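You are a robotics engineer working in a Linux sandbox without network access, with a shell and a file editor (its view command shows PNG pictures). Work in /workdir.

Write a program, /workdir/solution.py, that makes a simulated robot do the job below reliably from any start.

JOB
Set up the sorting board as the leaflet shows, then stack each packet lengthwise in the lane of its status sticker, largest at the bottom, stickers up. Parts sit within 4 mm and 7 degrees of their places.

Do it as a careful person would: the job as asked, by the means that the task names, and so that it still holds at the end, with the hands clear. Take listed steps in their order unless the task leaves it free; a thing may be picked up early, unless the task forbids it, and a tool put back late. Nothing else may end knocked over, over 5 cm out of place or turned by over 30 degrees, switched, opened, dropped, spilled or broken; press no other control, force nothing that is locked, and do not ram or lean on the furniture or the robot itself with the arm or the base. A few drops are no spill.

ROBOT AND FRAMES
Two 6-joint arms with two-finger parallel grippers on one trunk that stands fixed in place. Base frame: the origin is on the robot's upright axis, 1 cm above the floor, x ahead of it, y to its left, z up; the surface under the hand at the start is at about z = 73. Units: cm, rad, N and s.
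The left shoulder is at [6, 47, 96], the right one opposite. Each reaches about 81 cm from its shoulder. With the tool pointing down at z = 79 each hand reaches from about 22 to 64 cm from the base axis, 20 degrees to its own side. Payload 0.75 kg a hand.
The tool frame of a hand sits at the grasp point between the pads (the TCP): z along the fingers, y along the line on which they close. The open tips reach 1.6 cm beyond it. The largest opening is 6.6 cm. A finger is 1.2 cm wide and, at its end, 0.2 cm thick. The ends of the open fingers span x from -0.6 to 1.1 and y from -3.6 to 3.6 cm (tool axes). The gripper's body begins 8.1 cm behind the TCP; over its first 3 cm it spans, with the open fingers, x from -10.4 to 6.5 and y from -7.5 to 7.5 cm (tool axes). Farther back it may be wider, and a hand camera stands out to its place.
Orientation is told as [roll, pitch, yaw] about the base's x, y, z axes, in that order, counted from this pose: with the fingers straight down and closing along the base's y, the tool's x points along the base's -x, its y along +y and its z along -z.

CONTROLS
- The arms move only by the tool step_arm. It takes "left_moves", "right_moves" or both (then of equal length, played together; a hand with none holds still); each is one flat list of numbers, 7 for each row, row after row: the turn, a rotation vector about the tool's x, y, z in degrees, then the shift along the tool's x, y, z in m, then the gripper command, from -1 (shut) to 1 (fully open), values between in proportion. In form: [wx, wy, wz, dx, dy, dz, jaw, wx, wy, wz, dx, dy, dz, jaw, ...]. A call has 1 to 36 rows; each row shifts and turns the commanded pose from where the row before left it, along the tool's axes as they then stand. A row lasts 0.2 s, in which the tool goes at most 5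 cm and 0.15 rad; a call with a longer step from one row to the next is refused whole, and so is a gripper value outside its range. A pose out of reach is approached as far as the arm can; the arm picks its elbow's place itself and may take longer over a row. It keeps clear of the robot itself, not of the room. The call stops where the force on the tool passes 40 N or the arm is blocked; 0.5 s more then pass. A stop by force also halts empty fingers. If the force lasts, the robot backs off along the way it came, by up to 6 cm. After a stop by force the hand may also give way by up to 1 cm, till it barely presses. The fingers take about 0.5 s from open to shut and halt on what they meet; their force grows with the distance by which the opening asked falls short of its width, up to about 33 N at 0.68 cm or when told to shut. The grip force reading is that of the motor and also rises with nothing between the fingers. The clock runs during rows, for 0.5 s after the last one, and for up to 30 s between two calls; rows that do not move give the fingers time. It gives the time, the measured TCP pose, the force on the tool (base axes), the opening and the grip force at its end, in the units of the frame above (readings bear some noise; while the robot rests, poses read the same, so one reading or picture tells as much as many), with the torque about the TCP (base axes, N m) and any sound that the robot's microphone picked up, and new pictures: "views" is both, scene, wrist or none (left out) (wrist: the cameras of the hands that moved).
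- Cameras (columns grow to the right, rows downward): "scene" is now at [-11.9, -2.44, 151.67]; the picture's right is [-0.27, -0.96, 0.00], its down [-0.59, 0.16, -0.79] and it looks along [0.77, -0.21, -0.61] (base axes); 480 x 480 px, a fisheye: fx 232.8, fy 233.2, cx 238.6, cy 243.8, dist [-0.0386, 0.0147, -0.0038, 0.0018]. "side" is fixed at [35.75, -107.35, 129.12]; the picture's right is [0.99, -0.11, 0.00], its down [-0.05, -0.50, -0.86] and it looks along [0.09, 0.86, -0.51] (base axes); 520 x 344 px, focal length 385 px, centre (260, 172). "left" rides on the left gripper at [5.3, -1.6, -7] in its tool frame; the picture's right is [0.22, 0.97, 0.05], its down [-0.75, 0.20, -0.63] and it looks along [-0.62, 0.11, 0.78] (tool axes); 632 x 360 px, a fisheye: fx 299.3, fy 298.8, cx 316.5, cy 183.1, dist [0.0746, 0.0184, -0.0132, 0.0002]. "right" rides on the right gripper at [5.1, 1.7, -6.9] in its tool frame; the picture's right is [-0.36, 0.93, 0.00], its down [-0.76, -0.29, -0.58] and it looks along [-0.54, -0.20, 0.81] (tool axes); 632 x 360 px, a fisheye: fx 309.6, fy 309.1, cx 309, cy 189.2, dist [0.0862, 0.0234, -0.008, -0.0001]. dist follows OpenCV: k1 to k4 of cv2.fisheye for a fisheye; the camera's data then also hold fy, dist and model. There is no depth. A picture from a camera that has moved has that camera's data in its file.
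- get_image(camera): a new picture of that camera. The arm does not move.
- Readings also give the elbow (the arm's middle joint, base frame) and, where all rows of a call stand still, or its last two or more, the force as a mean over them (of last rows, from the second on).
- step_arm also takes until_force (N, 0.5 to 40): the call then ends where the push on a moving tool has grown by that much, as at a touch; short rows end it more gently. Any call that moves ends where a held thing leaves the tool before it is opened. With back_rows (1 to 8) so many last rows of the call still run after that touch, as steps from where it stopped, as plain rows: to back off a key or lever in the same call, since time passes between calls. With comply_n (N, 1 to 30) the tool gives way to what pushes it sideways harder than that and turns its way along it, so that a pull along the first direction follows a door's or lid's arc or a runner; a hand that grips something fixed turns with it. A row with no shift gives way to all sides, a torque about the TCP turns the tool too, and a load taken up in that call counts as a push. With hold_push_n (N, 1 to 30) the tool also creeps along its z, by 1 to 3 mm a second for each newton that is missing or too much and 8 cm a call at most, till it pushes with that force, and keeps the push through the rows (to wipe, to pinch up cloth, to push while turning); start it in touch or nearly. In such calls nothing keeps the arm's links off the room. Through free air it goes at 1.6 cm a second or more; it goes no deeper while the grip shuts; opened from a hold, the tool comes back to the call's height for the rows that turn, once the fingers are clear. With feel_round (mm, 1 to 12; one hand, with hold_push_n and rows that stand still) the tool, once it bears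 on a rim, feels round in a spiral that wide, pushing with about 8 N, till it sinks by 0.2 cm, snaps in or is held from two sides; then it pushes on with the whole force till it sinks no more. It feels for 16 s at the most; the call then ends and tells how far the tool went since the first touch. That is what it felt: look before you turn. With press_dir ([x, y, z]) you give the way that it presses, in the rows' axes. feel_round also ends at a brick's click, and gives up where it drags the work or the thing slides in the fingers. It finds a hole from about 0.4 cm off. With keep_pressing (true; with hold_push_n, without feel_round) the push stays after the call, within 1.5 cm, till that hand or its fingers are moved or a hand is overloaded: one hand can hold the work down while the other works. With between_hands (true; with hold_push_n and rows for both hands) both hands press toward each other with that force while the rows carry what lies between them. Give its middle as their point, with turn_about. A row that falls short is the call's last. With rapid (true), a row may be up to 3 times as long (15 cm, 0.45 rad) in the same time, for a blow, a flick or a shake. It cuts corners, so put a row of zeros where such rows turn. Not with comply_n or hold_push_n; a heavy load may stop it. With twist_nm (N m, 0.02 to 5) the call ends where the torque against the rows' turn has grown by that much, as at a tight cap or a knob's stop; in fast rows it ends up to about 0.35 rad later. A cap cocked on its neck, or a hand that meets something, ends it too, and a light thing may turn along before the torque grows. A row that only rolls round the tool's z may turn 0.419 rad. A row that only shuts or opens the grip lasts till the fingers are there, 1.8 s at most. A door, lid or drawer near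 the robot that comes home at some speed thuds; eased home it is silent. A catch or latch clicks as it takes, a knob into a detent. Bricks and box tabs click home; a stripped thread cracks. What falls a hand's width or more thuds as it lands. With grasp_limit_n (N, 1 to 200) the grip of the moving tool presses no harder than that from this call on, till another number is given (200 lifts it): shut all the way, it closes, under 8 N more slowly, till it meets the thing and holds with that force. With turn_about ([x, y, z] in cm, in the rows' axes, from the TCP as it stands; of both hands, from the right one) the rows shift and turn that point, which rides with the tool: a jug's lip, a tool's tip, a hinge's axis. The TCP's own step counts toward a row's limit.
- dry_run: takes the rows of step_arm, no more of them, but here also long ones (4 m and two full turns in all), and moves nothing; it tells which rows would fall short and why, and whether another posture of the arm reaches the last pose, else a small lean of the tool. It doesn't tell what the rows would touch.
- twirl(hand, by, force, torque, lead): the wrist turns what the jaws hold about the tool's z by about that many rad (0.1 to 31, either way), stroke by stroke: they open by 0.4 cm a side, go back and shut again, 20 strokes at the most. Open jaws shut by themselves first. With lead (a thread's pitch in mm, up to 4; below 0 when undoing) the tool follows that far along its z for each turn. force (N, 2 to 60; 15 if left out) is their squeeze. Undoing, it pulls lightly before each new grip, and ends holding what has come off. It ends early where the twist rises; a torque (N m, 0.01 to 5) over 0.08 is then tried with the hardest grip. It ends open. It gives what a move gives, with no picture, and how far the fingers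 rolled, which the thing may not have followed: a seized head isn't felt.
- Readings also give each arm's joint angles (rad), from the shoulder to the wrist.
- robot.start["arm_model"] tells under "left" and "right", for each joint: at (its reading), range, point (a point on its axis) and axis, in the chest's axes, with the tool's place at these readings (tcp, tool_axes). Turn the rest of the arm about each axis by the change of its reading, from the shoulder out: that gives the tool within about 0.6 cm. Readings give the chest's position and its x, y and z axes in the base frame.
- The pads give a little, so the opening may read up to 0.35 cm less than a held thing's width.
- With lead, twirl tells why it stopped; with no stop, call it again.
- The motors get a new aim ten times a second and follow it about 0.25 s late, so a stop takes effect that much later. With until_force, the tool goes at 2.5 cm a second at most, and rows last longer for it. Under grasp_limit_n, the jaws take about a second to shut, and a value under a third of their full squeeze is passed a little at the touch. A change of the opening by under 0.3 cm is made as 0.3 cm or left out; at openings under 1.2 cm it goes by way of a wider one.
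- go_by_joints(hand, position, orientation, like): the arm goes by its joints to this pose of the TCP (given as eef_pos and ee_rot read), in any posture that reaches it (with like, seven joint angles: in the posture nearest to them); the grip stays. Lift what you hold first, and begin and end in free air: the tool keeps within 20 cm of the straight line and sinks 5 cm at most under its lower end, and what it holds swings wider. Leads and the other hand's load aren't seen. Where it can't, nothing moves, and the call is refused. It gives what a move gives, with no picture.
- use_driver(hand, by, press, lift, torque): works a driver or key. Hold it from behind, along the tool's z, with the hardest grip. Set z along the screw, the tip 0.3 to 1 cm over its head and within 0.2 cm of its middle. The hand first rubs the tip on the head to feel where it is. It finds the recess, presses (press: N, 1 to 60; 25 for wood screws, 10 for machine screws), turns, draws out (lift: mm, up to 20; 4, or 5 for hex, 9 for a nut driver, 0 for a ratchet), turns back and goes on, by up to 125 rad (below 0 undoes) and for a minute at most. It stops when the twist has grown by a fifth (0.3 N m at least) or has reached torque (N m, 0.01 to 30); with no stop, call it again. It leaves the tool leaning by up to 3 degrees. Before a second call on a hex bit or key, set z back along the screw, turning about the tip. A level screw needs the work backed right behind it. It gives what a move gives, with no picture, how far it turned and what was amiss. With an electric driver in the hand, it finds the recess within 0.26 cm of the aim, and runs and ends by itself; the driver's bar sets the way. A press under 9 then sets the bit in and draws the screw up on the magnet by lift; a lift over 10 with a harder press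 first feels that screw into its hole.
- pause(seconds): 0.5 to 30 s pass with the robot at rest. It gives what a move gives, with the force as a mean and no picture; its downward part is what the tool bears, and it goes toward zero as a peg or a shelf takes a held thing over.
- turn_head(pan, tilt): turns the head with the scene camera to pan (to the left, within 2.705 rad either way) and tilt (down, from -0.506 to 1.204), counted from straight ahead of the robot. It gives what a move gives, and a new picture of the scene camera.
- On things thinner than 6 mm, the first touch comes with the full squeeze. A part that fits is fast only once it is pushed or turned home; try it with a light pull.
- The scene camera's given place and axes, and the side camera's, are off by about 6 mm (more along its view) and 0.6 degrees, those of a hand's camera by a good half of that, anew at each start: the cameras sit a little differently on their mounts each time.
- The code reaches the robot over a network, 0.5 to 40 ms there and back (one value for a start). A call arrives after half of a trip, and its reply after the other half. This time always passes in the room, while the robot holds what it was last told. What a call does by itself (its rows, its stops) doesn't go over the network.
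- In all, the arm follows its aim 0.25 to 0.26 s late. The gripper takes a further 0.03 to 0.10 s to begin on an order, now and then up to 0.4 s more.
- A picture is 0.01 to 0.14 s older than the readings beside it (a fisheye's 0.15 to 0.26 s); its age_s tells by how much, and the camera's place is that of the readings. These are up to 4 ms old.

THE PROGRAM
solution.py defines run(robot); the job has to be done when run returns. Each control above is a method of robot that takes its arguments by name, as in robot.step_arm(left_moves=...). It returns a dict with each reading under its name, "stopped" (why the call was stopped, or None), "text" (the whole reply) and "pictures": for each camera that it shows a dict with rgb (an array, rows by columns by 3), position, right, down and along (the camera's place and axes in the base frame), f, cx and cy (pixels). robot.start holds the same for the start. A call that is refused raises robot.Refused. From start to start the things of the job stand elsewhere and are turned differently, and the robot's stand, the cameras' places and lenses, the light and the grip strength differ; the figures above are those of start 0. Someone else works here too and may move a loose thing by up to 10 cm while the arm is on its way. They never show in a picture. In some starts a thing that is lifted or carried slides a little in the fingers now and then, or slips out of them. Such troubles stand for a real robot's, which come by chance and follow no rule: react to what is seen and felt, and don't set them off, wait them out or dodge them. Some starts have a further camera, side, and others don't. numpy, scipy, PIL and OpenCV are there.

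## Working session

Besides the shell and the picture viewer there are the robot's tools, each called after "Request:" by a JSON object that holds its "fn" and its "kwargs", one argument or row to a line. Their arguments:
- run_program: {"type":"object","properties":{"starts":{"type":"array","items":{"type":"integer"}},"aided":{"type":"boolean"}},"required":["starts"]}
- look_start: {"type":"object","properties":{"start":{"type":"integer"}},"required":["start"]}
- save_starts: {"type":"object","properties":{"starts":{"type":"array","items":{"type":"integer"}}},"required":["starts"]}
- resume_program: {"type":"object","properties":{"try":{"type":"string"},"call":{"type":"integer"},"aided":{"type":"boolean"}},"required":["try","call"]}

Start 0 reads:
t: 0.0
left_eef_pos: [31.65, 15.91, 108.03]
left_ee_rot: [0.01, 0.009, 0.0]
left_wrist_force: [-0.8, -0.2, -0.3]
left_moment: [-0.03, -0.02, -0.03]
left_opening: 6.61
left_grasp_force: 0.1
left_joint angles: [0.88, 0.164, 0.0, 1.293, 0.002, 1.698, 0.88]
left_elbow: [12.91, 38.69, 124.6]
right_eef_pos: [31.57, -16.07, 106.78]
right_ee_rot: [-0.012, 0.007, 0.001]
right_wrist_force: [0.1, 0.2, -0.8]
right_moment: [-0.02, -0.04, 0.0]
right_opening: 6.61
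right_grasp_force: 0.1
right_joint angles: [0.881, 0.154, 0.0, 1.351, -0.002, 1.651, 0.878]
right_elbow: [12.71, -38.89, 124.69]
chest position: [0.0, -0.02, 96.01]
chest axes: [[1.0, 0.0002, 0.0], [-0.0002, 1.0, 0.0], [0.0, 0.0, 1.0]]
head pan, tilt: [-0.271, 0.653]
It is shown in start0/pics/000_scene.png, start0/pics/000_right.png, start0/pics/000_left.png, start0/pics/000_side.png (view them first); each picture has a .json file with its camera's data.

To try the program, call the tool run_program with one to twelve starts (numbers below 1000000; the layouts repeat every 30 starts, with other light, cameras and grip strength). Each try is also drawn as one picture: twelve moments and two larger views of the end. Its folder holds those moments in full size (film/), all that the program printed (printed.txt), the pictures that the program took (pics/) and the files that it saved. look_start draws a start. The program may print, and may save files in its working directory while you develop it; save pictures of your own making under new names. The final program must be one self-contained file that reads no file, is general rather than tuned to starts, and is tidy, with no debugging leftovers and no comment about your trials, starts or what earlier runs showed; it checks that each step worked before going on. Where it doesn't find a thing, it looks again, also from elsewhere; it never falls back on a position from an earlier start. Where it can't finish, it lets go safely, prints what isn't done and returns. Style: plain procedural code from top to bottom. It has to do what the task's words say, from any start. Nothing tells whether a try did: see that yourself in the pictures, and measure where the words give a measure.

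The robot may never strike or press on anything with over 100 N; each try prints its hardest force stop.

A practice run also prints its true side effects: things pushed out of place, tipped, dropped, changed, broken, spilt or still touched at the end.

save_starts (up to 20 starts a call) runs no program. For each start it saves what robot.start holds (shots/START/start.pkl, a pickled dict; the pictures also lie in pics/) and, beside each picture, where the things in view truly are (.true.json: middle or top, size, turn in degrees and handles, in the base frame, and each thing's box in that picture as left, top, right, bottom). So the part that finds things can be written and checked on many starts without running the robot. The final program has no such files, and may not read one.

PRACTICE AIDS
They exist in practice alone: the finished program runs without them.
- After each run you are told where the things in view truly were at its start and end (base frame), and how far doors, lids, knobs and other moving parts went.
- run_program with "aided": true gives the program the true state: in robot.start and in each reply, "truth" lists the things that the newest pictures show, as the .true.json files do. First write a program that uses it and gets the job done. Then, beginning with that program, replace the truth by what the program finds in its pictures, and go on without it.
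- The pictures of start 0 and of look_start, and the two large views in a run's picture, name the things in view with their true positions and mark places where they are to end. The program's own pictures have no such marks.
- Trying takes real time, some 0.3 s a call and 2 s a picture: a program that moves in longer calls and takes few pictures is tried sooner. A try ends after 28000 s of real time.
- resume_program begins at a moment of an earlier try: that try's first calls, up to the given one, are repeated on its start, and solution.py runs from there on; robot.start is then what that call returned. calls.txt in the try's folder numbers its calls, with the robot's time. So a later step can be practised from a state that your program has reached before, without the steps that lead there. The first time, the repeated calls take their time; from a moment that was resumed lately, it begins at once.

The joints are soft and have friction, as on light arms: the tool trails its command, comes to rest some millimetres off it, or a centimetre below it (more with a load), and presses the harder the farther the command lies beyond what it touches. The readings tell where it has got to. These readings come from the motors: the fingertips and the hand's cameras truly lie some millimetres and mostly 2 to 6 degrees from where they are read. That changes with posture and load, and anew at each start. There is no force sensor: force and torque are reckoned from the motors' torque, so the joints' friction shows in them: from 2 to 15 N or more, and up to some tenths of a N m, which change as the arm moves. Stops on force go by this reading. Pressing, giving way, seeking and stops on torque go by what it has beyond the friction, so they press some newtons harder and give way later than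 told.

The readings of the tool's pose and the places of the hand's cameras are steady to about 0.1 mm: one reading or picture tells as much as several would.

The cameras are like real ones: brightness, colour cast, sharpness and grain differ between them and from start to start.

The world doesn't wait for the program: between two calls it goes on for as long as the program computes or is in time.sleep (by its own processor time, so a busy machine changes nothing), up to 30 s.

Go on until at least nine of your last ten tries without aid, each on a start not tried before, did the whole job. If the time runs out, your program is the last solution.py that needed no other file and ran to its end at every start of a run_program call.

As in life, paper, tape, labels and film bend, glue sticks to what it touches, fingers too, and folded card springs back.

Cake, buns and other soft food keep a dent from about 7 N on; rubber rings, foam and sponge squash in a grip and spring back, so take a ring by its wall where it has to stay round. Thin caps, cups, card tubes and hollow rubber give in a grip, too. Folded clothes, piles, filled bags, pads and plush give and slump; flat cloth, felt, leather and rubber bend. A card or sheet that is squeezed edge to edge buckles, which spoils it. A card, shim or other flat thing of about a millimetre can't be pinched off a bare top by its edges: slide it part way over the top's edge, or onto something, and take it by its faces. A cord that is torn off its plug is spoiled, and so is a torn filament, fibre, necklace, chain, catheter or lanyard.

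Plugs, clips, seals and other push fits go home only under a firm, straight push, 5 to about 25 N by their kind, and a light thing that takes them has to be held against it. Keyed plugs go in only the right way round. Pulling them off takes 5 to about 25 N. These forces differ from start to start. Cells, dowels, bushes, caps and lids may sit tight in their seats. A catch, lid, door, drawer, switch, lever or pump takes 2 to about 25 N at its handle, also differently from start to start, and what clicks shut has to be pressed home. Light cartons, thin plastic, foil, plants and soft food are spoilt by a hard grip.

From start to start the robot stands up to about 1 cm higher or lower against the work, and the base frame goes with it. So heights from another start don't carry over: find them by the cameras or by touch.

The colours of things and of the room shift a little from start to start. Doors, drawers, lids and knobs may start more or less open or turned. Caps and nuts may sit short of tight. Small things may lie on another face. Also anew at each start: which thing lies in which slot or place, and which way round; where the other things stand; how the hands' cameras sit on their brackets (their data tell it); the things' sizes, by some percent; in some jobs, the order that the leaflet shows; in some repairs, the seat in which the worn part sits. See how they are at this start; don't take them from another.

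```bash
cd /workdir; ls -laR . | head -60; cat start0/pics/*.json
```

```text
.:
total 16
drwxr-xr-x  4 agent agent 4096 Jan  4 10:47 .
drwxr-xr-x 22 root  root  4096 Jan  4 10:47 ..
drwxr-xr-x  2 agent agent 4096 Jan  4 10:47 pics
drwxr-xr-x  3 agent agent 4096 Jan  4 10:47 start0

./pics:
total 8
drwxr-xr-x 2 agent agent 4096 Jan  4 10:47 .
drwxr-xr-x 4 agent agent 4096 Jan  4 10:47 ..

./start0:
total 12
drwxr-xr-x 3 agent agent 4096 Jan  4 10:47 .
drwxr-xr-x 4 agent agent 4096 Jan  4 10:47 ..
drwxr-xr-x 2 agent agent 4096 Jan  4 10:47 pics

./start0/pics:
total 1316
drwxr-xr-x 2 agent agent   4096 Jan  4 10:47 .
drwxr-xr-x 3 agent agent   4096 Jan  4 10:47 ..
-rw-r--r-- 1 agent agent    272 Jan  1  1970 000_left.json
-rw-r--r-- 1 agent agent 355791 Jan  1  1970 000_left.png
-rw-r--r-- 1 agent agent    275 Jan  1  1970 000_right.json
-rw-r--r-- 1 agent agent 349554 Jan  1  1970 000_right.png
-rw-r--r-- 1 agent agent    274 Jan  1  1970 000_scene.json
-rw-r--r-- 1 agent agent 289093 Jan  1  1970 000_scene.png
-rw-r--r-- 1 agent agent    197 Jan  1  1970 000_side.json
-rw-r--r-- 1 agent agent 322509 Jan  1  1970 000_side.png
{"position": [26.37, 14.19, 115.05], "right": [-0.2228, 0.9743, -0.0347], "down": [0.7553, 0.195, 0.6257], "along": [0.6164, 0.1132, -0.7793], "f": 299.3, "cx": 316.5, "cy": 183.1, "fy": 298.8, "dist": [0.0746, 0.0184, -0.0132, 0.0002], "model": "fisheye", "age_s": 0.237}{"position": [26.53, -14.46, 113.71], "right": [0.3543, 0.9351, -0.0111], "down": [0.7638, -0.2826, 0.5802], "along": [0.5394, -0.2141, -0.8144], "f": 309.6, "cx": 309.0, "cy": 189.2, "fy": 309.1, "dist": [0.0862, 0.0234, -0.008, -0.0001], "model": "fisheye", "age_s": 0.189}{"position": [-11.9, -2.44, 151.67], "right": [-0.2664, -0.9639, 0.0], "down": [-0.5852, 0.1618, -0.7946], "along":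 [0.7659, -0.2117, -0.6071], "f": 232.8, "cx": 238.6, "cy": 243.8, "fy": 233.2, "dist": [-0.0386, 0.0147, -0.0038, 0.0018], "model": "fisheye", "age_s": 0.213}{"position": [35.75, -107.35, 129.12], "right": [0.9944, -0.106, 0.0], "down": [-0.0538, -0.5046, -0.8617], "along": [0.0913, 0.8568, -0.5075], "f": 384.7, "cx": 260.0, "cy": 172.0, "age_s": 0.029}
```

View /workdir/start0/pics/000_scene.png

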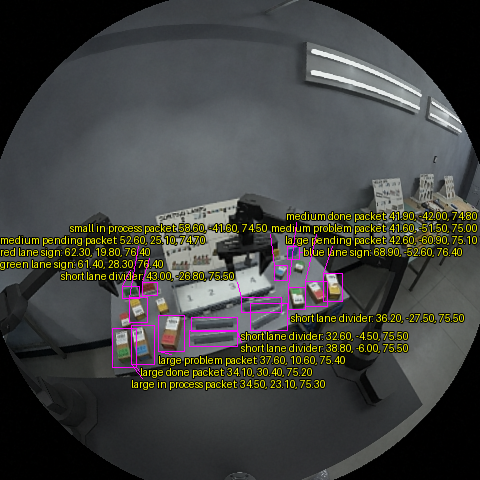

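View /workdir/start0/pics/000_right.png

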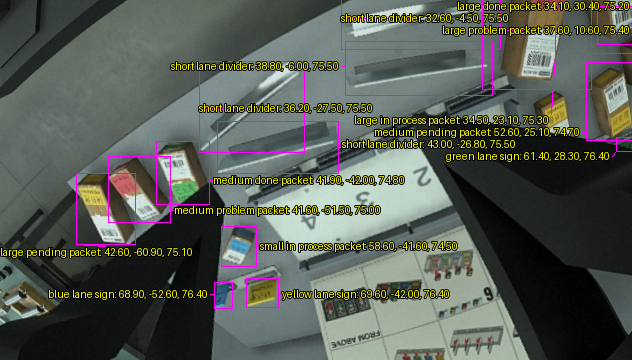

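View /workdir/start0/pics/000_left.png

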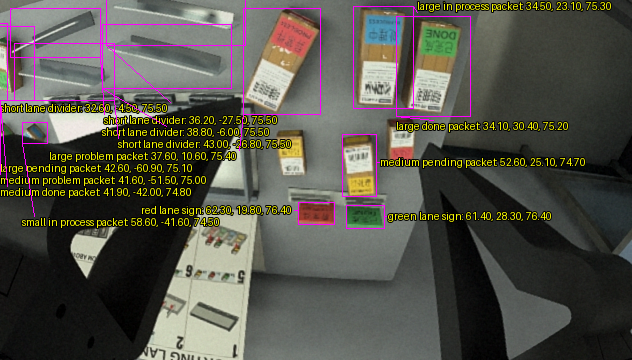

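View /workdir/start0/pics/000_side.png

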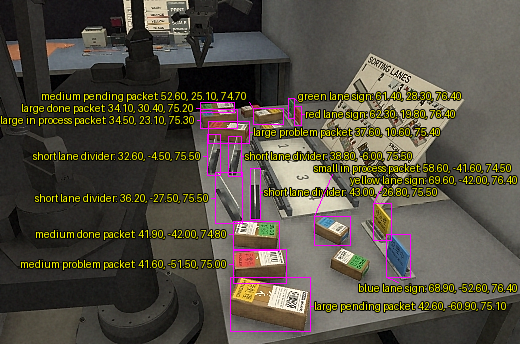

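Request:
{"fn": "save_starts", "kwargs": {
  "starts": [0,1,2,3,4,5,6,7,8,9]
}}

```text
shots/0: start.pkl, pics/000_scene.true.json, pics/000_right.true.json, pics/000_left.true.json, pics/000_side.true.json
shots/1: start.pkl, pics/000_scene.true.json, pics/000_right.true.json, pics/000_left.true.json, pics/000_side.true.json
shots/2: start.pkl, pics/000_scene.true.json, pics/000_right.true.json, pics/000_left.true.json, pics/000_side.true.json
shots/3: start.pkl, pics/000_scene.true.json, pics/000_right.true.json, pics/000_left.true.json, pics/000_side.true.json
shots/4: start.pkl, pics/000_scene.true.json, pics/000_right.true.json, pics/000_left.true.json, pics/000_side.true.json
shots/5: start.pkl, pics/000_scene.true.json, pics/000_right.true.json, pics/000_left.true.json, pics/000_side.true.json
shots/6: start.pkl, pics/000_scene.true.json, pics/000_right.true.json, pics/000_left.true.json, pics/000_side.true.json
shots/7: start.pkl, pics/000_scene.true.json, pics/000_right.true.json, pics/000_left.true.json, pics/000_side.true.json
shots/8: start.pkl, pics/000_scene.true.json, pics/000_right.true.json, pics/000_left.true.json, pics/000_side.true.json
shots/9: start.pkl, pics/000_scene.true.json, pics/000_right.true.json, pics/000_left.true.json, pics/000_side.true.json
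```

Request:
{"fn": "look_start", "kwargs": {
  "start": 1
}}

```text
t: 0.0
left_eef_pos: [35.85, 32.12, 104.09]
left_ee_rot: [0.005, 0.011, 0.0]
left_wrist_force: [-0.6, 0.3, 0.2]
left_moment: [-0.02, -0.02, -0.01]
left_opening: 6.6
left_grasp_force: 0.1
left_joint angles: [0.463, -0.073, 0.0, 1.721, 0.002, 1.508, 0.463]
left_elbow: [9.3, 45.31, 126.39]
right_eef_pos: [34.79, -6.4, 100.96]
right_ee_rot: [-0.012, 0.007, 0.002]
right_wrist_force: [-0.2, 0.6, 1.0]
right_moment: [0.01, -0.06, 0.01]
right_opening: 6.6
right_grasp_force: 0.1
right_joint angles: [0.955, 0.52, 0.0, 0.988, -0.002, 1.648, 0.951]
right_elbow: [17.61, -30.58, 119.12]
chest position: [-0.02, -0.0, 95.99]
chest axes: [[1.0, 0.0004, 0.0], [-0.0004, 1.0, 0.0], [0.0, 0.0, 1.0]]
head pan, tilt: [0.044, 0.6]
pictures: runs/002_start1/pics/000_scene.png, runs/002_start1/pics/000_right.png, runs/002_start1/pics/000_left.png, runs/002_start1/pics/000_side.png
```

```bash
cd /workdir; ls -R shots/0 runs; cat shots/0/pics/000_scene.true.json; echo; cat shots/0/pics/000_side.true.json; nproc; free -g; python3 -c "
import pickle
d=pickle.load(open('shots/0/start.pkl','rb'))
for k,v in d.items():
    if k!='pictures': print(k, v)
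    else:
        for c,p in v.items(): print(c,{a:(b if a!='rgb' else b.shape) for a,b in p.items()})
"; python3 -c "import cv2,scipy,numpy;print(cv2.__version__,scipy.__version__,numpy.__version__)"; pip list 2>/dev/null
```

```text
runs:
002_start1

runs/002_start1:
pics

runs/002_start1/pics:
000_left.json
000_left.png
000_right.json
000_right.png
000_scene.json
000_scene.png
000_side.json
000_side.png

shots/0:
pics
start.pkl

shots/0/pics:
000_left.json
000_left.png
000_left.true.json
000_right.json
000_right.png
000_right.true.json
000_scene.json
000_scene.png
000_scene.true.json
000_side.json
000_side.png
000_side.true.json
{"time_s": 0.0, "things": [{"name": "short lane divider", "centre": [32.6, -4.5, 75.5], "size": [2.4, 17.3, 4.9], "yaw": -7.0, "tilt": 0, "foot_top_z": [73.0, 77.9], "box": [189, 330, 237, 346]}, {"name": "short lane divider", "centre": [36.2, -27.5, 75.5], "size": [2.4, 17.3, 4.9], "yaw": 16.0, "tilt": 0, "foot_top_z": [73.0, 77.9], "box": [250, 303, 287, 330]}, {"name": "short lane divider", "centre": [38.8, -6.0, 75.5], "size": [2.4, 17.3, 4.9], "yaw": -8.0, "tilt": 0, "foot_top_z": [73.0, 77.9], "box": [191, 317, 237, 331]}, {"name": "short lane divider", "centre": [43.0, -26.8, 75.5], "size": [2.4, 17.3, 4.9], "yaw": -5.0, "tilt": 0, "foot_top_z": [73.0, 77.9], "box": [241, 297, 281, 312]}, {"name": "yellow lane sign", "centre": [69.6, -42.0, 76.4], "size": [6.3, 0.5, 5.7], "yaw": 96.0, "tilt": 0, "foot_top_z": [73.5, 79.2]}, {"name": "blue lane sign", "centre": [68.9, -52.6, 76.4], "size": [6.3, 0.5, 5.7], "yaw": -82.0, "tilt": 0, "foot_top_z": [73.5, 79.2], "box": [287, 246, 299, 259]}, {"name": "green lane sign", "centre": [61.4, 28.3, 76.4], "size": [6.3, 0.5, 5.7], "yaw": -83.0, "tilt": 0, "foot_top_z": [73.5, 79.2], "box": [122, 286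, 139, 298]}, {"name": "red lane sign", "centre": [62.3, 19.8, 76.4], "size": [6.3, 0.5, 5.7], "yaw": 98.0, "tilt": 0, "foot_top_z": [73.5, 79.2], "box": [142, 282, 157, 295]}, {"name": "large done packet", "centre": [34.1, 30.4, 75.2], "size": [5.5, 12.3, 4.3], "yaw": -82.0, "tilt": 0, "foot_top_z": [73.0, 77.3], "box": [112, 328, 136, 367]}, {"name": "large problem packet", "centre": [37.6, 10.6, 75.4], "size": [5.3, 12.8, 4.7], "yaw": -107.0, "tilt": 0, "foot_top_z": [73.0, 77.7], "box": [158, 315, 184, 351]}, {"name": "large in process packet", "centre": [34.5, 23.1, 75.3], "size": [5.2, 12.5, 4.5], "yaw": -80.0, "tilt": 0, "foot_top_z": [73.0, 77.5], "box": [131, 325, 154, 364]}, {"name": "large pending packet", "centre": [42.6, -60.9, 75.1], "size": [5.4, 13.1, 4.1], "yaw": -111.0, "tilt": 0, "foot_top_z": [73.0, 77.1], "box": [323, 273, 342, 301]}, {"name": "medium pending packet", "centre": [52.6, 25.1, 74.7], "size": [4.8, 10.2, 3.3], "yaw": 109.0, "tilt": 0, "foot_top_z": [73.0, 76.4], "box": [129, 297, 147, 322]}, {"name": "medium problem packet", "centre": [41.6, -51.5, 75.0], "size": [4.7, 9.9, 3.9], "yaw": -89.0, "tilt": 0, "foot_top_z": [73.0, 77.0], "box": [305, 281, 327, 306]}, {"name": "medium done packet", "centre": [41.9, -42.0, 74.8], "size": [4.9, 9.3, 3.5], "yaw": 77.0, "tilt": 0, "foot_top_z": [73.0, 76.6], "box": [288, 287, 305, 309]}, {"name": "small in process packet", "centre": [58.6, -41.6, 74.5], "size": [4.0, 6.9, 2.9], "yaw": -137.0, "tilt": 0, "foot_top_z": [73.0, 76.0], "box": [274, 265, 287, 280]}]}
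{"time_s": 0.0, "things": [{"name": "short lane divider", "centre": [32.6, -4.5, 75.5], "size": [2.4, 17.3, 4.9], "yaw": -7.0, "tilt": 0, "foot_top_z": [73.0, 77.9], "box": [207, 134, 220, 175]}, {"name": "short lane divider", "centre": [36.2, -27.5, 75.5], "size": [2.4, 17.3, 4.9], "yaw": 16.0, "tilt": 0, "foot_top_z": [73.0, 77.9], "box": [215, 172, 242, 223]}, {"name": "short lane divider", "centre": [38.8, -6.0, 75.5], "size": [2.4, 17.3, 4.9], "yaw": -8.0, "tilt": 0, "foot_top_z": [73.0, 77.9], "box": [228, 136, 241, 176]}, {"name": "short lane divider", "centre": [43.0, -26.8, 75.5], "size": [2.4, 17.3, 4.9], "yaw": -5.0, "tilt": 0, "foot_top_z": [73.0, 77.9], "box": [250, 168, 260, 219]}, {"name": "yellow lane sign", "centre": [69.6, -42.0, 76.4], "size": [6.3, 0.5, 5.7], "yaw": 96.0, "tilt": 0, "foot_top_z": [73.5, 79.2], "box": [373, 203, 391, 240]}, {"name": "blue lane sign", "centre": [68.9, -52.6, 76.4], "size": [6.3, 0.5, 5.7], "yaw": -82.0, "tilt": 0, "foot_top_z": [73.5, 79.2], "box": [386, 234, 410, 277]}, {"name": "green lane sign", "centre": [61.4, 28.3, 76.4], "size": [6.3, 0.5, 5.7], "yaw": -83.0, "tilt": 0, "foot_top_z": [73.5, 79.2], "box": [288, 98, 294, 118]}, {"name": "red lane sign", "centre": [62.3, 19.8, 76.4], "size": [6.3, 0.5, 5.7], "yaw": 98.0, "tilt": 0, "foot_top_z": [73.5, 79.2], "box": [294, 106, 301, 125]}, {"name": "large done packet", "centre": [34.1, 30.4, 75.2], "size": [5.5, 12.3, 4.3], "yaw": -82.0, "tilt": 0, "foot_top_z": [73.0, 77.3], "box": [200, 102, 234, 112]}, {"name": "large problem packet", "centre": [37.6, 10.6, 75.4], "size": [5.3, 12.8, 4.7], "yaw": -107.0, "tilt": 0, "foot_top_z": [73.0, 77.7], "box": [208, 121, 249, 143]}, {"name": "large in process packet", "centre": [34.5, 23.1, 75.3], "size": [5.2, 12.5, 4.5], "yaw":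 -80.0, "tilt": 0, "foot_top_z": [73.0, 77.5], "box": [200, 109, 237, 128]}, {"name": "large pending packet", "centre": [42.6, -60.9, 75.1], "size": [5.4, 13.1, 4.1], "yaw": -111.0, "tilt": 0, "foot_top_z": [73.0, 77.1], "box": [230, 277, 310, 331]}, {"name": "medium pending packet", "centre": [52.6, 25.1, 74.7], "size": [4.8, 10.2, 3.3], "yaw": 109.0, "tilt": 0, "foot_top_z": [73.0, 76.4], "box": [253, 108, 283, 124]}, {"name": "medium problem packet", "centre": [41.6, -51.5, 75.0], "size": [4.7, 9.9, 3.9], "yaw": -89.0, "tilt": 0, "foot_top_z": [73.0, 77.0], "box": [233, 249, 286, 283]}, {"name": "medium done packet", "centre": [41.9, -42.0, 74.8], "size": [4.9, 9.3, 3.5], "yaw": 77.0, "tilt": 0, "foot_top_z": [73.0, 76.6], "box": [233, 221, 279, 250]}, {"name": "small in process packet", "centre": [58.6, -41.6, 74.5], "size": [4.0, 6.9, 2.9], "yaw": -137.0, "tilt": 0, "foot_top_z": [73.0, 76.0], "box": [314, 216, 350, 245]}]}2
               total        used        free      shared  buff/cache   available
Mem:               3           0           3           0           0           3
Swap:              0           0           0
stopped None
text t: 0.0
left_eef_pos: [31.65, 15.91, 108.03]
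left_ee_rot: [0.01, 0.009, 0.0]
left_wrist_force: [-0.8, -0.2, -0.3]
left_moment: [-0.03, -0.02, -0.03]
left_opening: 6.61
left_grasp_force: 0.1
left_joint angles: [0.88, 0.164, 0.0, 1.293, 0.002, 1.698, 0.88]
left_elbow: [12.91, 38.69, 124.6]
right_eef_pos: [31.57, -16.07, 106.78]
right_ee_rot: [-0.012, 0.007, 0.001]
right_wrist_force: [0.1, 0.2, -0.8]
right_moment: [-0.02, -0.04, 0.0]
right_opening: 6.61
right_grasp_force: 0.1
right_joint angles: [0.881, 0.154, 0.0, 1.351, -0.002, 1.651, 0.878]
right_elbow: [12.71, -38.89, 124.69]
chest position: [0.0, -0.02, 96.01]
chest axes: [[1.0, 0.0002, 0.0], [-0.0002, 1.0, 0.0], [0.0, 0.0, 1.0]]
head pan, tilt: [-0.271, 0.653]
t 0.0
left_eef_pos [31.65, 15.91, 108.03]
left_ee_rot [0.01, 0.009, 0.0]
left_wrist_force [-0.8, -0.2, -0.3]
left_moment [-0.03, -0.02, -0.03]
left_opening 6.61
left_grasp_force 0.1
left_joint angles [0.88, 0.164, 0.0, 1.293, 0.002, 1.698, 0.88]
left_elbow [12.91, 38.69, 124.6]
right_eef_pos [31.57, -16.07, 106.78]
right_ee_rot [-0.012, 0.007, 0.001]
right_wrist_force [0.1, 0.2, -0.8]
right_moment [-0.02, -0.04, 0.0]
right_opening 6.61
right_grasp_force 0.1
right_joint angles [0.881, 0.154, 0.0, 1.351, -0.002, 1.651, 0.878]
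right_elbow [12.71, -38.89, 124.69]
chest position [0.0, -0.02, 96.01]
chest axes [[1.0, 0.0002, 0.0], [-0.0002, 1.0, 0.0], [0.0, 0.0, 1.0]]
head pan, tilt [-0.271, 0.653]
scene {'position': array([-11.9 ,  -2.44, 151.67]), 'right': array([-0.2664, -0.9639,  0.    ]), 'down': array([-0.5852,  0.1618, -0.7946]), 'along': array([ 0.7659, -0.2117, -0.6071]), 'f': 232.8, 'cx': 238.6, 'cy': 243.8, 'fy': 233.2, 'dist': array([-0.0386,  0.0147, -0.0038,  0.0018]), 'model': 'fisheye', 'age_s': 0.213, 'rgb': (480, 480, 3)}
right {'position': array([ 26.53, -14.46, 113.71]), 'right': array([ 0.3543,  0.9351, -0.0111]), 'down': array([ 0.7638, -0.2826,  0.5802]), 'along': array([ 0.5394, -0.2141, -0.8144]), 'f': 309.6, 'cx': 309.0, 'cy': 189.2, 'fy': 309.1, 'dist': array([ 0.0862,  0.0234, -0.008 , -0.0001]), 'model': 'fisheye', 'age_s': 0.189, 'rgb': (360, 632, 3)}
left {'position': array([ 26.37,  14.19, 115.05]), 'right': array([-0.2228,  0.9743, -0.0347]), 'down': array([0.7553, 0.195 , 0.6257]), 'along': array([ 0.6164,  0.1132, -0.7793]), 'f': 299.3, 'cx': 316.5, 'cy': 183.1, 'fy': 298.8, 'dist': array([ 0.0746,  0.0184, -0.0132,  0.0002]), 'model': 'fisheye', 'age_s': 0.237, 'rgb': (360, 632, 3)}
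side {'position': array([  35.75, -107.35,  129.12]), 'right': array([ 0.9944, -0.106 ,  0.    ]), 'down': array([-0.0538, -0.5046, -0.8617]), 'along': array([ 0.0913,  0.8568, -0.5075]), 'f': 384.7, 'cx': 260.0, 'cy': 172.0, 'age_s': 0.029, 'rgb': (344, 520, 3)}
arm_model {'left': {'at': [0.88052, 0.16493, 0.0, 1.29277, 0.0014, 1.69803, 0.87965], 'range': [[-3.05433, 3.05433], [-1.81514, 1.22173], [0.0, 0.0], [0.03491, 3.10669], [-3.05433, 3.05433], [-1.8326, 2.19911], [-3.05433, 3.05433]], 'point': [[6.0, 47.0, -4.81], [6.0, 47.0, 0.0], [6.0, 47.0, 0.0], [12.88, 38.67, 28.62], [25.53, 23.35, 30.87], [31.86, 15.69, 32.0], [31.75, 15.8, 21.53]], 'axis': [[0.0, 0.0, -1.0], [0.771, 0.6368, 0.0], [0.0, 0.0, 0.0], [0.771, 0.6368, 0.0], [-0.6327, 0.7661, -0.1128], [0.7711, 0.6367, -0.0013], [0.0101, -0.0101, 0.9999]], 'slides': [False, False, False, False, False, False, False], 'tcp': [31.66, 15.89, 12.03], 'tool_axes': [[-1.0, 0.0001, 0.0093], [0.0002, 0.9999, 0.0101], [-0.0093, 0.0101, -0.9999]]}, 'right': {'at': [0.88087, 0.15307, 0.0, 1.35106, -0.00122, 1.65178, 0.8786], 'range': [[-3.05433, 3.05433], [-1.81514, 1.22173], [0.0, 0.0], [0.03491, 3.10669], [-3.05433, 3.05433], [-1.8326, 2.19911], [-3.05433, 3.05433]], 'point': [[6.0, -47.0, -4.8], [6.0, -47.0, 0.0], [6.0, -47.0, 0.0], [12.66, -38.93, 28.74], [25.36, -23.54, 30.07], [31.71, -15.84, 30.74], [31.62, -15.97, 20.27]], 'axis': [[0.0, 0.0, 1.0], [-0.7713, 0.6365, 0.0], [0.0, 0.0, 0.0], [-0.7713, 0.6365, 0.0], [0.6351, 0.7696, 0.0666], [-0.7712, 0.6365, -0.0012], [-0.0082, -0.0118, -0.9999]], 'slides': [False, False, False, False, False, False, False], 'tcp': [31.55, -16.08, 10.77], 'tool_axes': [[-1.0, -0.0014, 0.0075], [-0.0015, 0.9999, -0.0118], [-0.0074, -0.0118, -0.9999]]}}
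4.12.0 1.16.1 2.3.5
```

View /workdir/runs/002_start1/pics/000_scene.png

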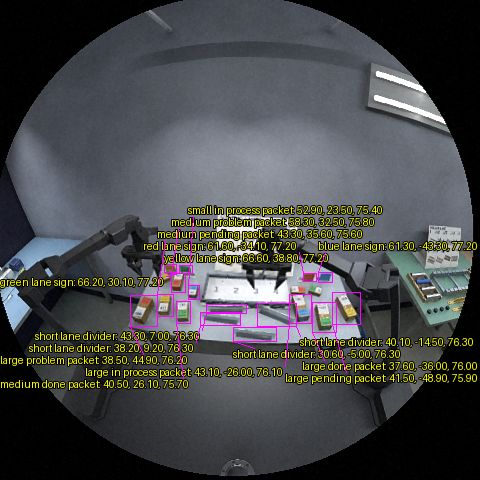

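```bash
cd /workdir; mkdir -p v; cat > up.py <<'E'
import sys,cv2
f=sys.argv[1]; o=sys.argv[2]; s=float(sys.argv[3])
im=cv2.imread(f)
if len(sys.argv)>4:
    a=[int(x) for x in sys.argv[4:8]]; im=im[a[1]:a[3],a[0]:a[2]]
if len(sys.argv)>8: im=im[::-1,::-1]
cv2.imwrite(o,cv2.resize(im,None,fx=s,fy=s,interpolation=cv2.INTER_CUBIC))
E
python3 up.py shots/0/pics/000_side.png v/a.png 4 180 40 480 344; python3 up.py shots/0/pics/000_right.png v/b.png 2.4 0 0 632 360 r;  python3 up.py shots/1/pics/000_right.png v/c.png 2.4 0 0 632 360 r
python3 - <<'E'
import json,glob
for s in range(10):
    T={}
    for f in glob.glob(f'shots/{s}/pics/*.true.json'):
        for t in json.load(open(f))['things']:
            T[(t['name'],tuple(t['centre']))]=t
    print(s,len(T), sorted(set(k[0] for k in T if 'packet' not in k[0] and 'sign' not in k[0])), sum('packet' in k[0] for k in T), sum('divider' in k[0] for k in T))
    if s in (1,2):
        for k,t in sorted(T.items()): print('  ',{a:b for a,b in t.items() if a!='box'})
E
```

```text
0 16 ['short lane divider'] 8 4
1 16 ['short lane divider'] 8 4
   {'name': 'blue lane sign', 'centre': [61.3, -43.3, 77.2], 'size': [6.2, 0.5, 5.6], 'yaw': -94.0, 'tilt': 0, 'foot_top_z': [74.4, 80.0]}
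   {'name': 'green lane sign', 'centre': [66.2, 30.1, 77.2], 'size': [6.2, 0.5, 5.6], 'yaw': 84.0, 'tilt': 0, 'foot_top_z': [74.4, 80.0]}
   {'name': 'large done packet', 'centre': [37.6, -36.0, 76.0], 'size': [5.4, 12.0, 4.2], 'yaw': -92.0, 'tilt': 0, 'foot_top_z': [73.9, 78.2]}
   {'name': 'large in process packet', 'centre': [43.1, -26.0, 76.1], 'size': [5.1, 12.3, 4.4], 'yaw': -84.0, 'tilt': 0, 'foot_top_z': [73.9, 78.3]}
   {'name': 'large pending packet', 'centre': [41.5, -48.9, 75.9], 'size': [5.3, 12.9, 4.0], 'yaw': -82.0, 'tilt': 0, 'foot_top_z': [73.9, 78.0]}
   {'name': 'large problem packet', 'centre': [38.5, 44.9, 76.2], 'size': [5.2, 12.6, 4.6], 'yaw': 82.0, 'tilt': 0, 'foot_top_z': [73.9, 78.5]}
   {'name': 'medium done packet', 'centre': [40.5, 26.1, 75.7], 'size': [4.8, 9.1, 3.5], 'yaw': -80.0, 'tilt': 0, 'foot_top_z': [73.9, 77.4]}
   {'name': 'medium pending packet', 'centre': [43.3, 35.6, 75.6], 'size': [4.7, 10.0, 3.3], 'yaw': 96.0, 'tilt': 0, 'foot_top_z': [73.9, 77.2]}
   {'name': 'medium problem packet', 'centre': [58.3, 32.5, 75.8], 'size': [4.6, 9.7, 3.8], 'yaw': -89.0, 'tilt': 0, 'foot_top_z': [73.9, 77.8]}
   {'name': 'red lane sign', 'centre': [61.6, -34.1, 77.2], 'size': [6.2, 0.5, 5.6], 'yaw': -89.0, 'tilt': 0, 'foot_top_z': [74.4, 80.0]}
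   {'name': 'short lane divider', 'centre': [30.6, -5.0, 76.3], 'size': [2.3, 17.0, 4.8], 'yaw': 172.0, 'tilt': 0, 'foot_top_z': [73.9, 78.7]}
   {'name': 'short lane divider', 'centre': [38.2, 9.2, 76.3], 'size': [2.3, 17.0, 4.8], 'yaw': -7.0, 'tilt': 0, 'foot_top_z': [73.9, 78.7]}
   {'name': 'short lane divider', 'centre': [40.1, -14.5, 76.3], 'size': [2.3, 17.0, 4.8], 'yaw': 151.0, 'tilt': 0, 'foot_top_z': [73.9, 78.7]}
   {'name': 'short lane divider', 'centre': [43.3, 7.0, 76.3], 'size': [2.3, 17.0, 4.8], 'yaw': 3.0, 'tilt': 0, 'foot_top_z': [73.9, 78.7]}
   {'name': 'small in process packet', 'centre': [52.9, 23.5, 75.4], 'size': [3.9, 6.7, 2.9], 'yaw': 88.0, 'tilt': 0, 'foot_top_z': [73.9, 76.8]}
   {'name': 'yellow lane sign', 'centre': [66.6, 38.8, 77.2], 'size': [6.2, 0.5, 5.6], 'yaw': 90.0, 'tilt': 0, 'foot_top_z': [74.4, 80.0]}
2 16 ['short lane divider'] 8 4
   {'name': 'blue lane sign', 'centre': [58.8, -55.9, 76.5], 'size': [6.2, 0.5, 5.7], 'yaw': -92.0, 'tilt': 0, 'foot_top_z': [73.6, 79.3]}
   {'name': 'green lane sign', 'centre': [60.0, 4.2, 76.5], 'size': [6.2, 0.5, 5.7], 'yaw': 90.0, 'tilt': 0, 'foot_top_z': [73.6, 79.3]}
   {'name': 'large done packet', 'centre': [33.1, 20.7, 75.3], 'size': [5.5, 12.2, 4.3], 'yaw': -94.0, 'tilt': 0, 'foot_top_z': [73.2, 77.5]}
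   {'name': 'large in process packet', 'centre': [34.8, -50.1, 75.4], 'size': [5.2, 12.5, 4.5], 'yaw': 89.0, 'tilt': 0, 'foot_top_z': [73.2, 77.6]}
   {'name': 'large pending packet', 'centre': [35.4, -69.8, 75.2], 'size': [5.4, 13.1, 4.1], 'yaw': -80.0, 'tilt': 0, 'foot_top_z': [73.2, 77.3]}
   {'name': 'large problem packet', 'centre': [32.6, -1.3, 75.5], 'size': [5.3, 12.8, 4.7], 'yaw': -101.0, 'tilt': 0, 'foot_top_z': [73.2, 77.8]}
   {'name': 'medium done packet', 'centre': [31.2, -59.4, 74.9], 'size': [4.9, 9.3, 3.5], 'yaw': -88.0, 'tilt': 0, 'foot_top_z': [73.2, 76.7]}
   {'name': 'medium pending packet', 'centre': [34.5, 7.8, 74.8], 'size': [4.8, 10.1, 3.3], 'yaw': -100.0, 'tilt': 0, 'foot_top_z': [73.2, 76.5]}
   {'name': 'medium problem packet', 'centre': [46.7, 10.1, 75.1], 'size': [4.7, 9.9, 3.9], 'yaw': 110.0, 'tilt': 0, 'foot_top_z': [73.2, 77.1]}
   {'name': 'red lane sign', 'centre': [59.7, -66.8, 76.5], 'size': [6.2, 0.5, 5.7], 'yaw': -90.0, 'tilt': 0, 'foot_top_z': [73.6, 79.3]}
   {'name': 'short lane divider', 'centre': [29.2, -36.9, 75.6], 'size': [2.3, 17.3, 4.9], 'yaw': 0.0, 'tilt': 0, 'foot_top_z': [73.2, 78.0]}
   {'name': 'short lane divider', 'centre': [31.0, -16.0, 75.6], 'size': [2.3, 17.3, 4.9], 'yaw': -177.0, 'tilt': 0, 'foot_top_z': [73.2, 78.0]}
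   {'name': 'short lane divider', 'centre': [38.6, -15.2, 75.6], 'size': [2.3, 17.3, 4.9], 'yaw': 6.0, 'tilt': 0, 'foot_top_z': [73.2, 78.0]}
   {'name': 'short lane divider', 'centre': [39.3, -34.2, 75.6], 'size': [2.3, 17.3, 4.9], 'yaw': 2.0, 'tilt': 0, 'foot_top_z': [73.2, 78.0]}
   {'name': 'small in process packet', 'centre': [51.5, 22.1, 74.6], 'size': [4.0, 6.8, 2.9], 'yaw': -59.0, 'tilt': 0, 'foot_top_z': [73.2, 76.1]}
   {'name': 'yellow lane sign', 'centre': [61.0, 14.3, 76.5], 'size': [6.2, 0.5, 5.7], 'yaw': 89.0, 'tilt': 0, 'foot_top_z': [73.6, 79.3]}
3 16 ['short lane divider'] 8 4
4 16 ['short lane divider'] 8 4
5 16 ['short lane divider'] 8 4
6 16 ['short lane divider'] 8 4
7 16 ['short lane divider'] 8 4
8 16 ['short lane divider'] 8 4
9 16 ['short lane divider'] 8 4
```

View /workdir/v/a.png

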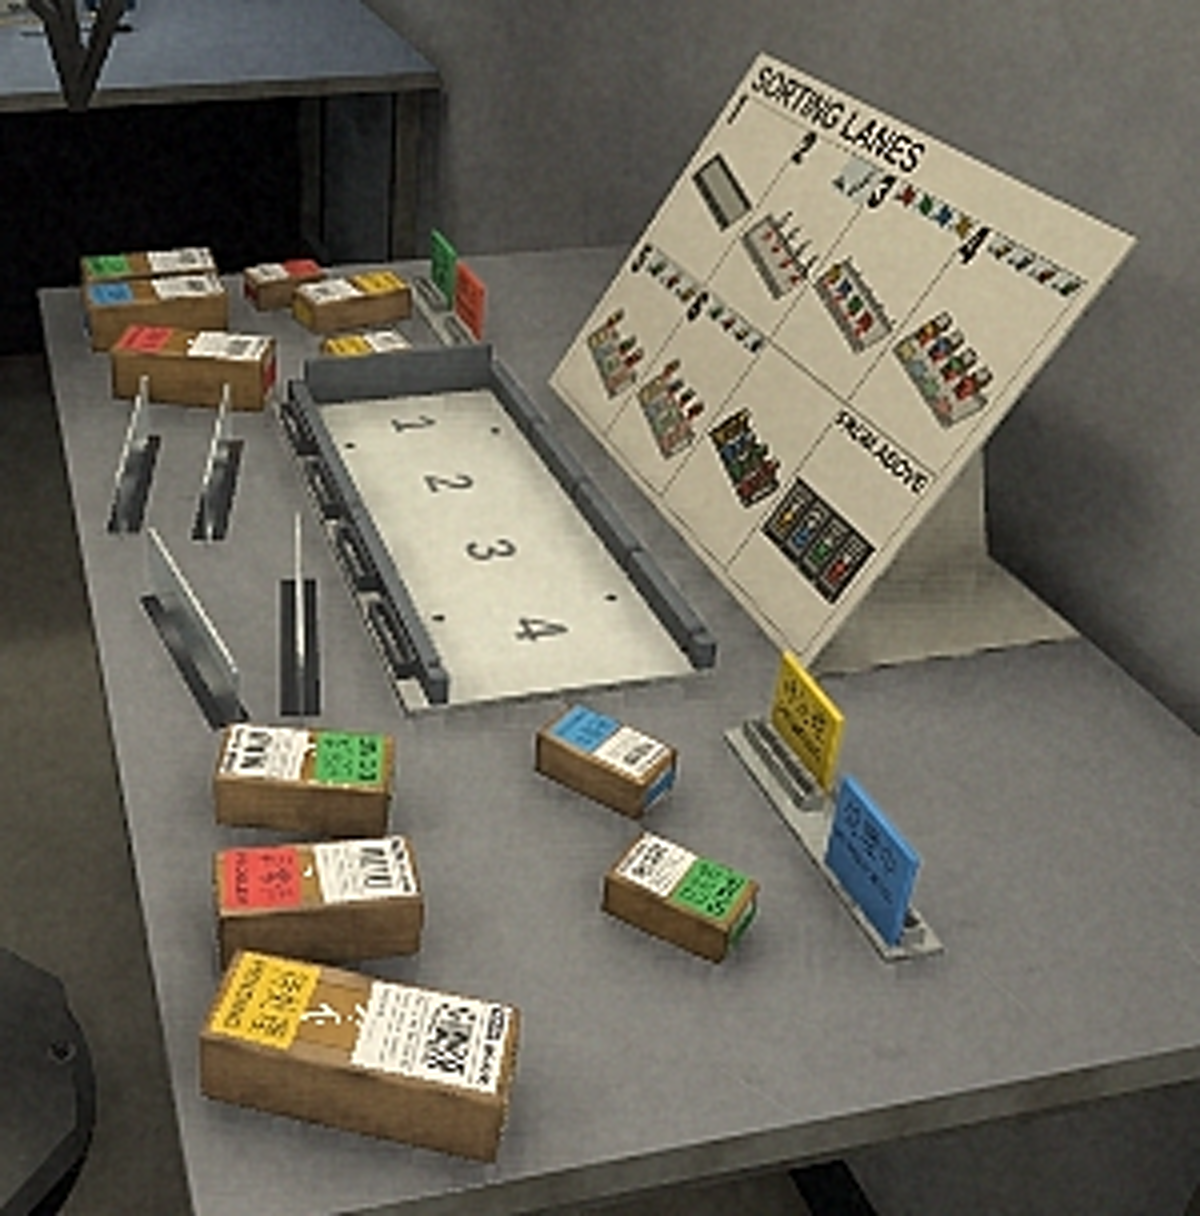

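View /workdir/v/b.png

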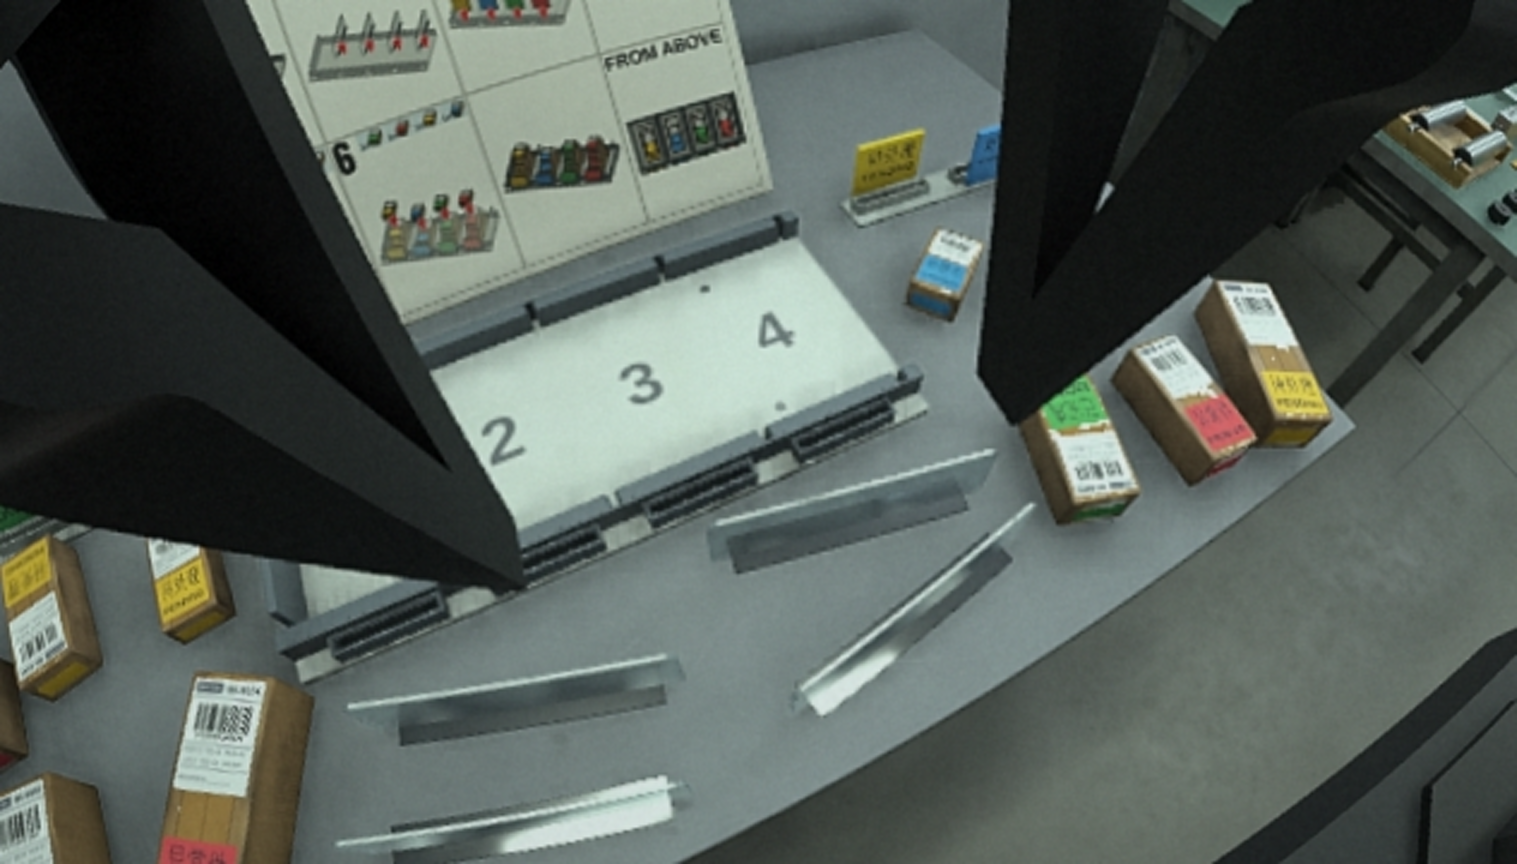

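View /workdir/v/c.png

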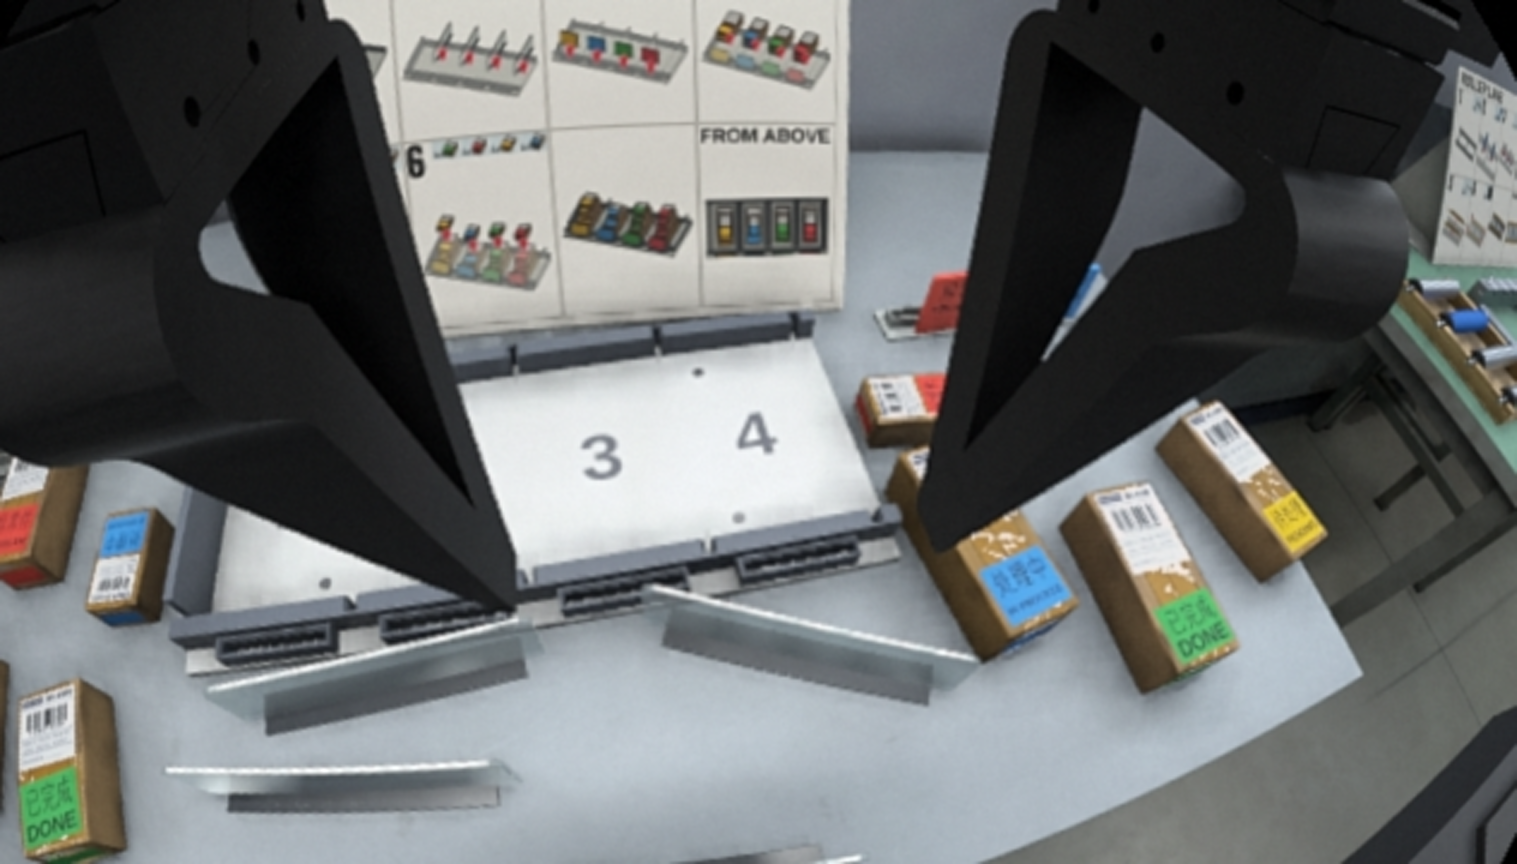

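Request:
{"fn": "save_starts", "kwargs": {
  "starts": [10,11,12,13,14,15,16,17,18,19,20,21,22,23,24,25,26,27,28,29]
}}

```text
shots/10: start.pkl, pics/000_scene.true.json, pics/000_right.true.json, pics/000_left.true.json, pics/000_side.true.json
shots/11: start.pkl, pics/000_scene.true.json, pics/000_right.true.json, pics/000_left.true.json, pics/000_side.true.json
shots/12: start.pkl, pics/000_scene.true.json, pics/000_right.true.json, pics/000_left.true.json, pics/000_side.true.json
shots/13: start.pkl, pics/000_scene.true.json, pics/000_right.true.json, pics/000_left.true.json, pics/000_side.true.json
shots/14: start.pkl, pics/000_scene.true.json, pics/000_right.true.json, pics/000_left.true.json, pics/000_side.true.json
shots/15: start.pkl, pics/000_scene.true.json, pics/000_right.true.json, pics/000_left.true.json, pics/000_side.true.json
shots/16: start.pkl, pics/000_scene.true.json, pics/000_right.true.json, pics/000_left.true.json, pics/000_side.true.json
shots/17: start.pkl, pics/000_scene.true.json, pics/000_right.true.json, pics/000_left.true.json, pics/000_side.true.json
shots/18: start.pkl, pics/000_scene.true.json, pics/000_right.true.json, pics/000_left.true.json, pics/000_side.true.json
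shots/19: start.pkl, pics/000_scene.true.json, pics/000_right.true.json, pics/000_left.true.json, pics/000_side.true.json
shots/20: start.pkl, pics/000_scene.true.json, pics/000_right.true.json, pics/000_left.true.json, pics/000_side.true.json
shots/21: start.pkl, pics/000_scene.true.json, pics/000_right.true.json, pics/000_left.true.json, pics/000_side.true.json
shots/22: start.pkl, pics/000_scene.true.json, pics/000_right.true.json, pics/000_left.true.json, pics/000_side.true.json
shots/23: start.pkl, pics/000_scene.true.json, pics/000_right.true.json, pics/000_left.true.json, pics/000_side.true.json
shots/24: start.pkl, pics/000_scene.true.json, pics/000_right.true.json, pics/000_left.true.json, pics/000_side.true.json
shots/25: start.pkl, pics/000_scene.true.json, pics/000_right.true.json, pics/000_left.true.json, pics/000_side.true.json
shots/26: start.pkl, pics/000_scene.true.json, pics/000_right.true.json, pics/000_left.true.json, pics/000_side.true.json
shots/27: start.pkl, pics/000_scene.true.json, pics/000_right.true.json, pics/000_left.true.json, pics/000_side.true.json
shots/28: start.pkl, pics/000_scene.true.json, pics/000_right.true.json, pics/000_left.true.json, pics/000_side.true.json
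shots/29: start.pkl, pics/000_scene.true.json, pics/000_right.true.json, pics/000_left.true.json, pics/000_side.true.json
```

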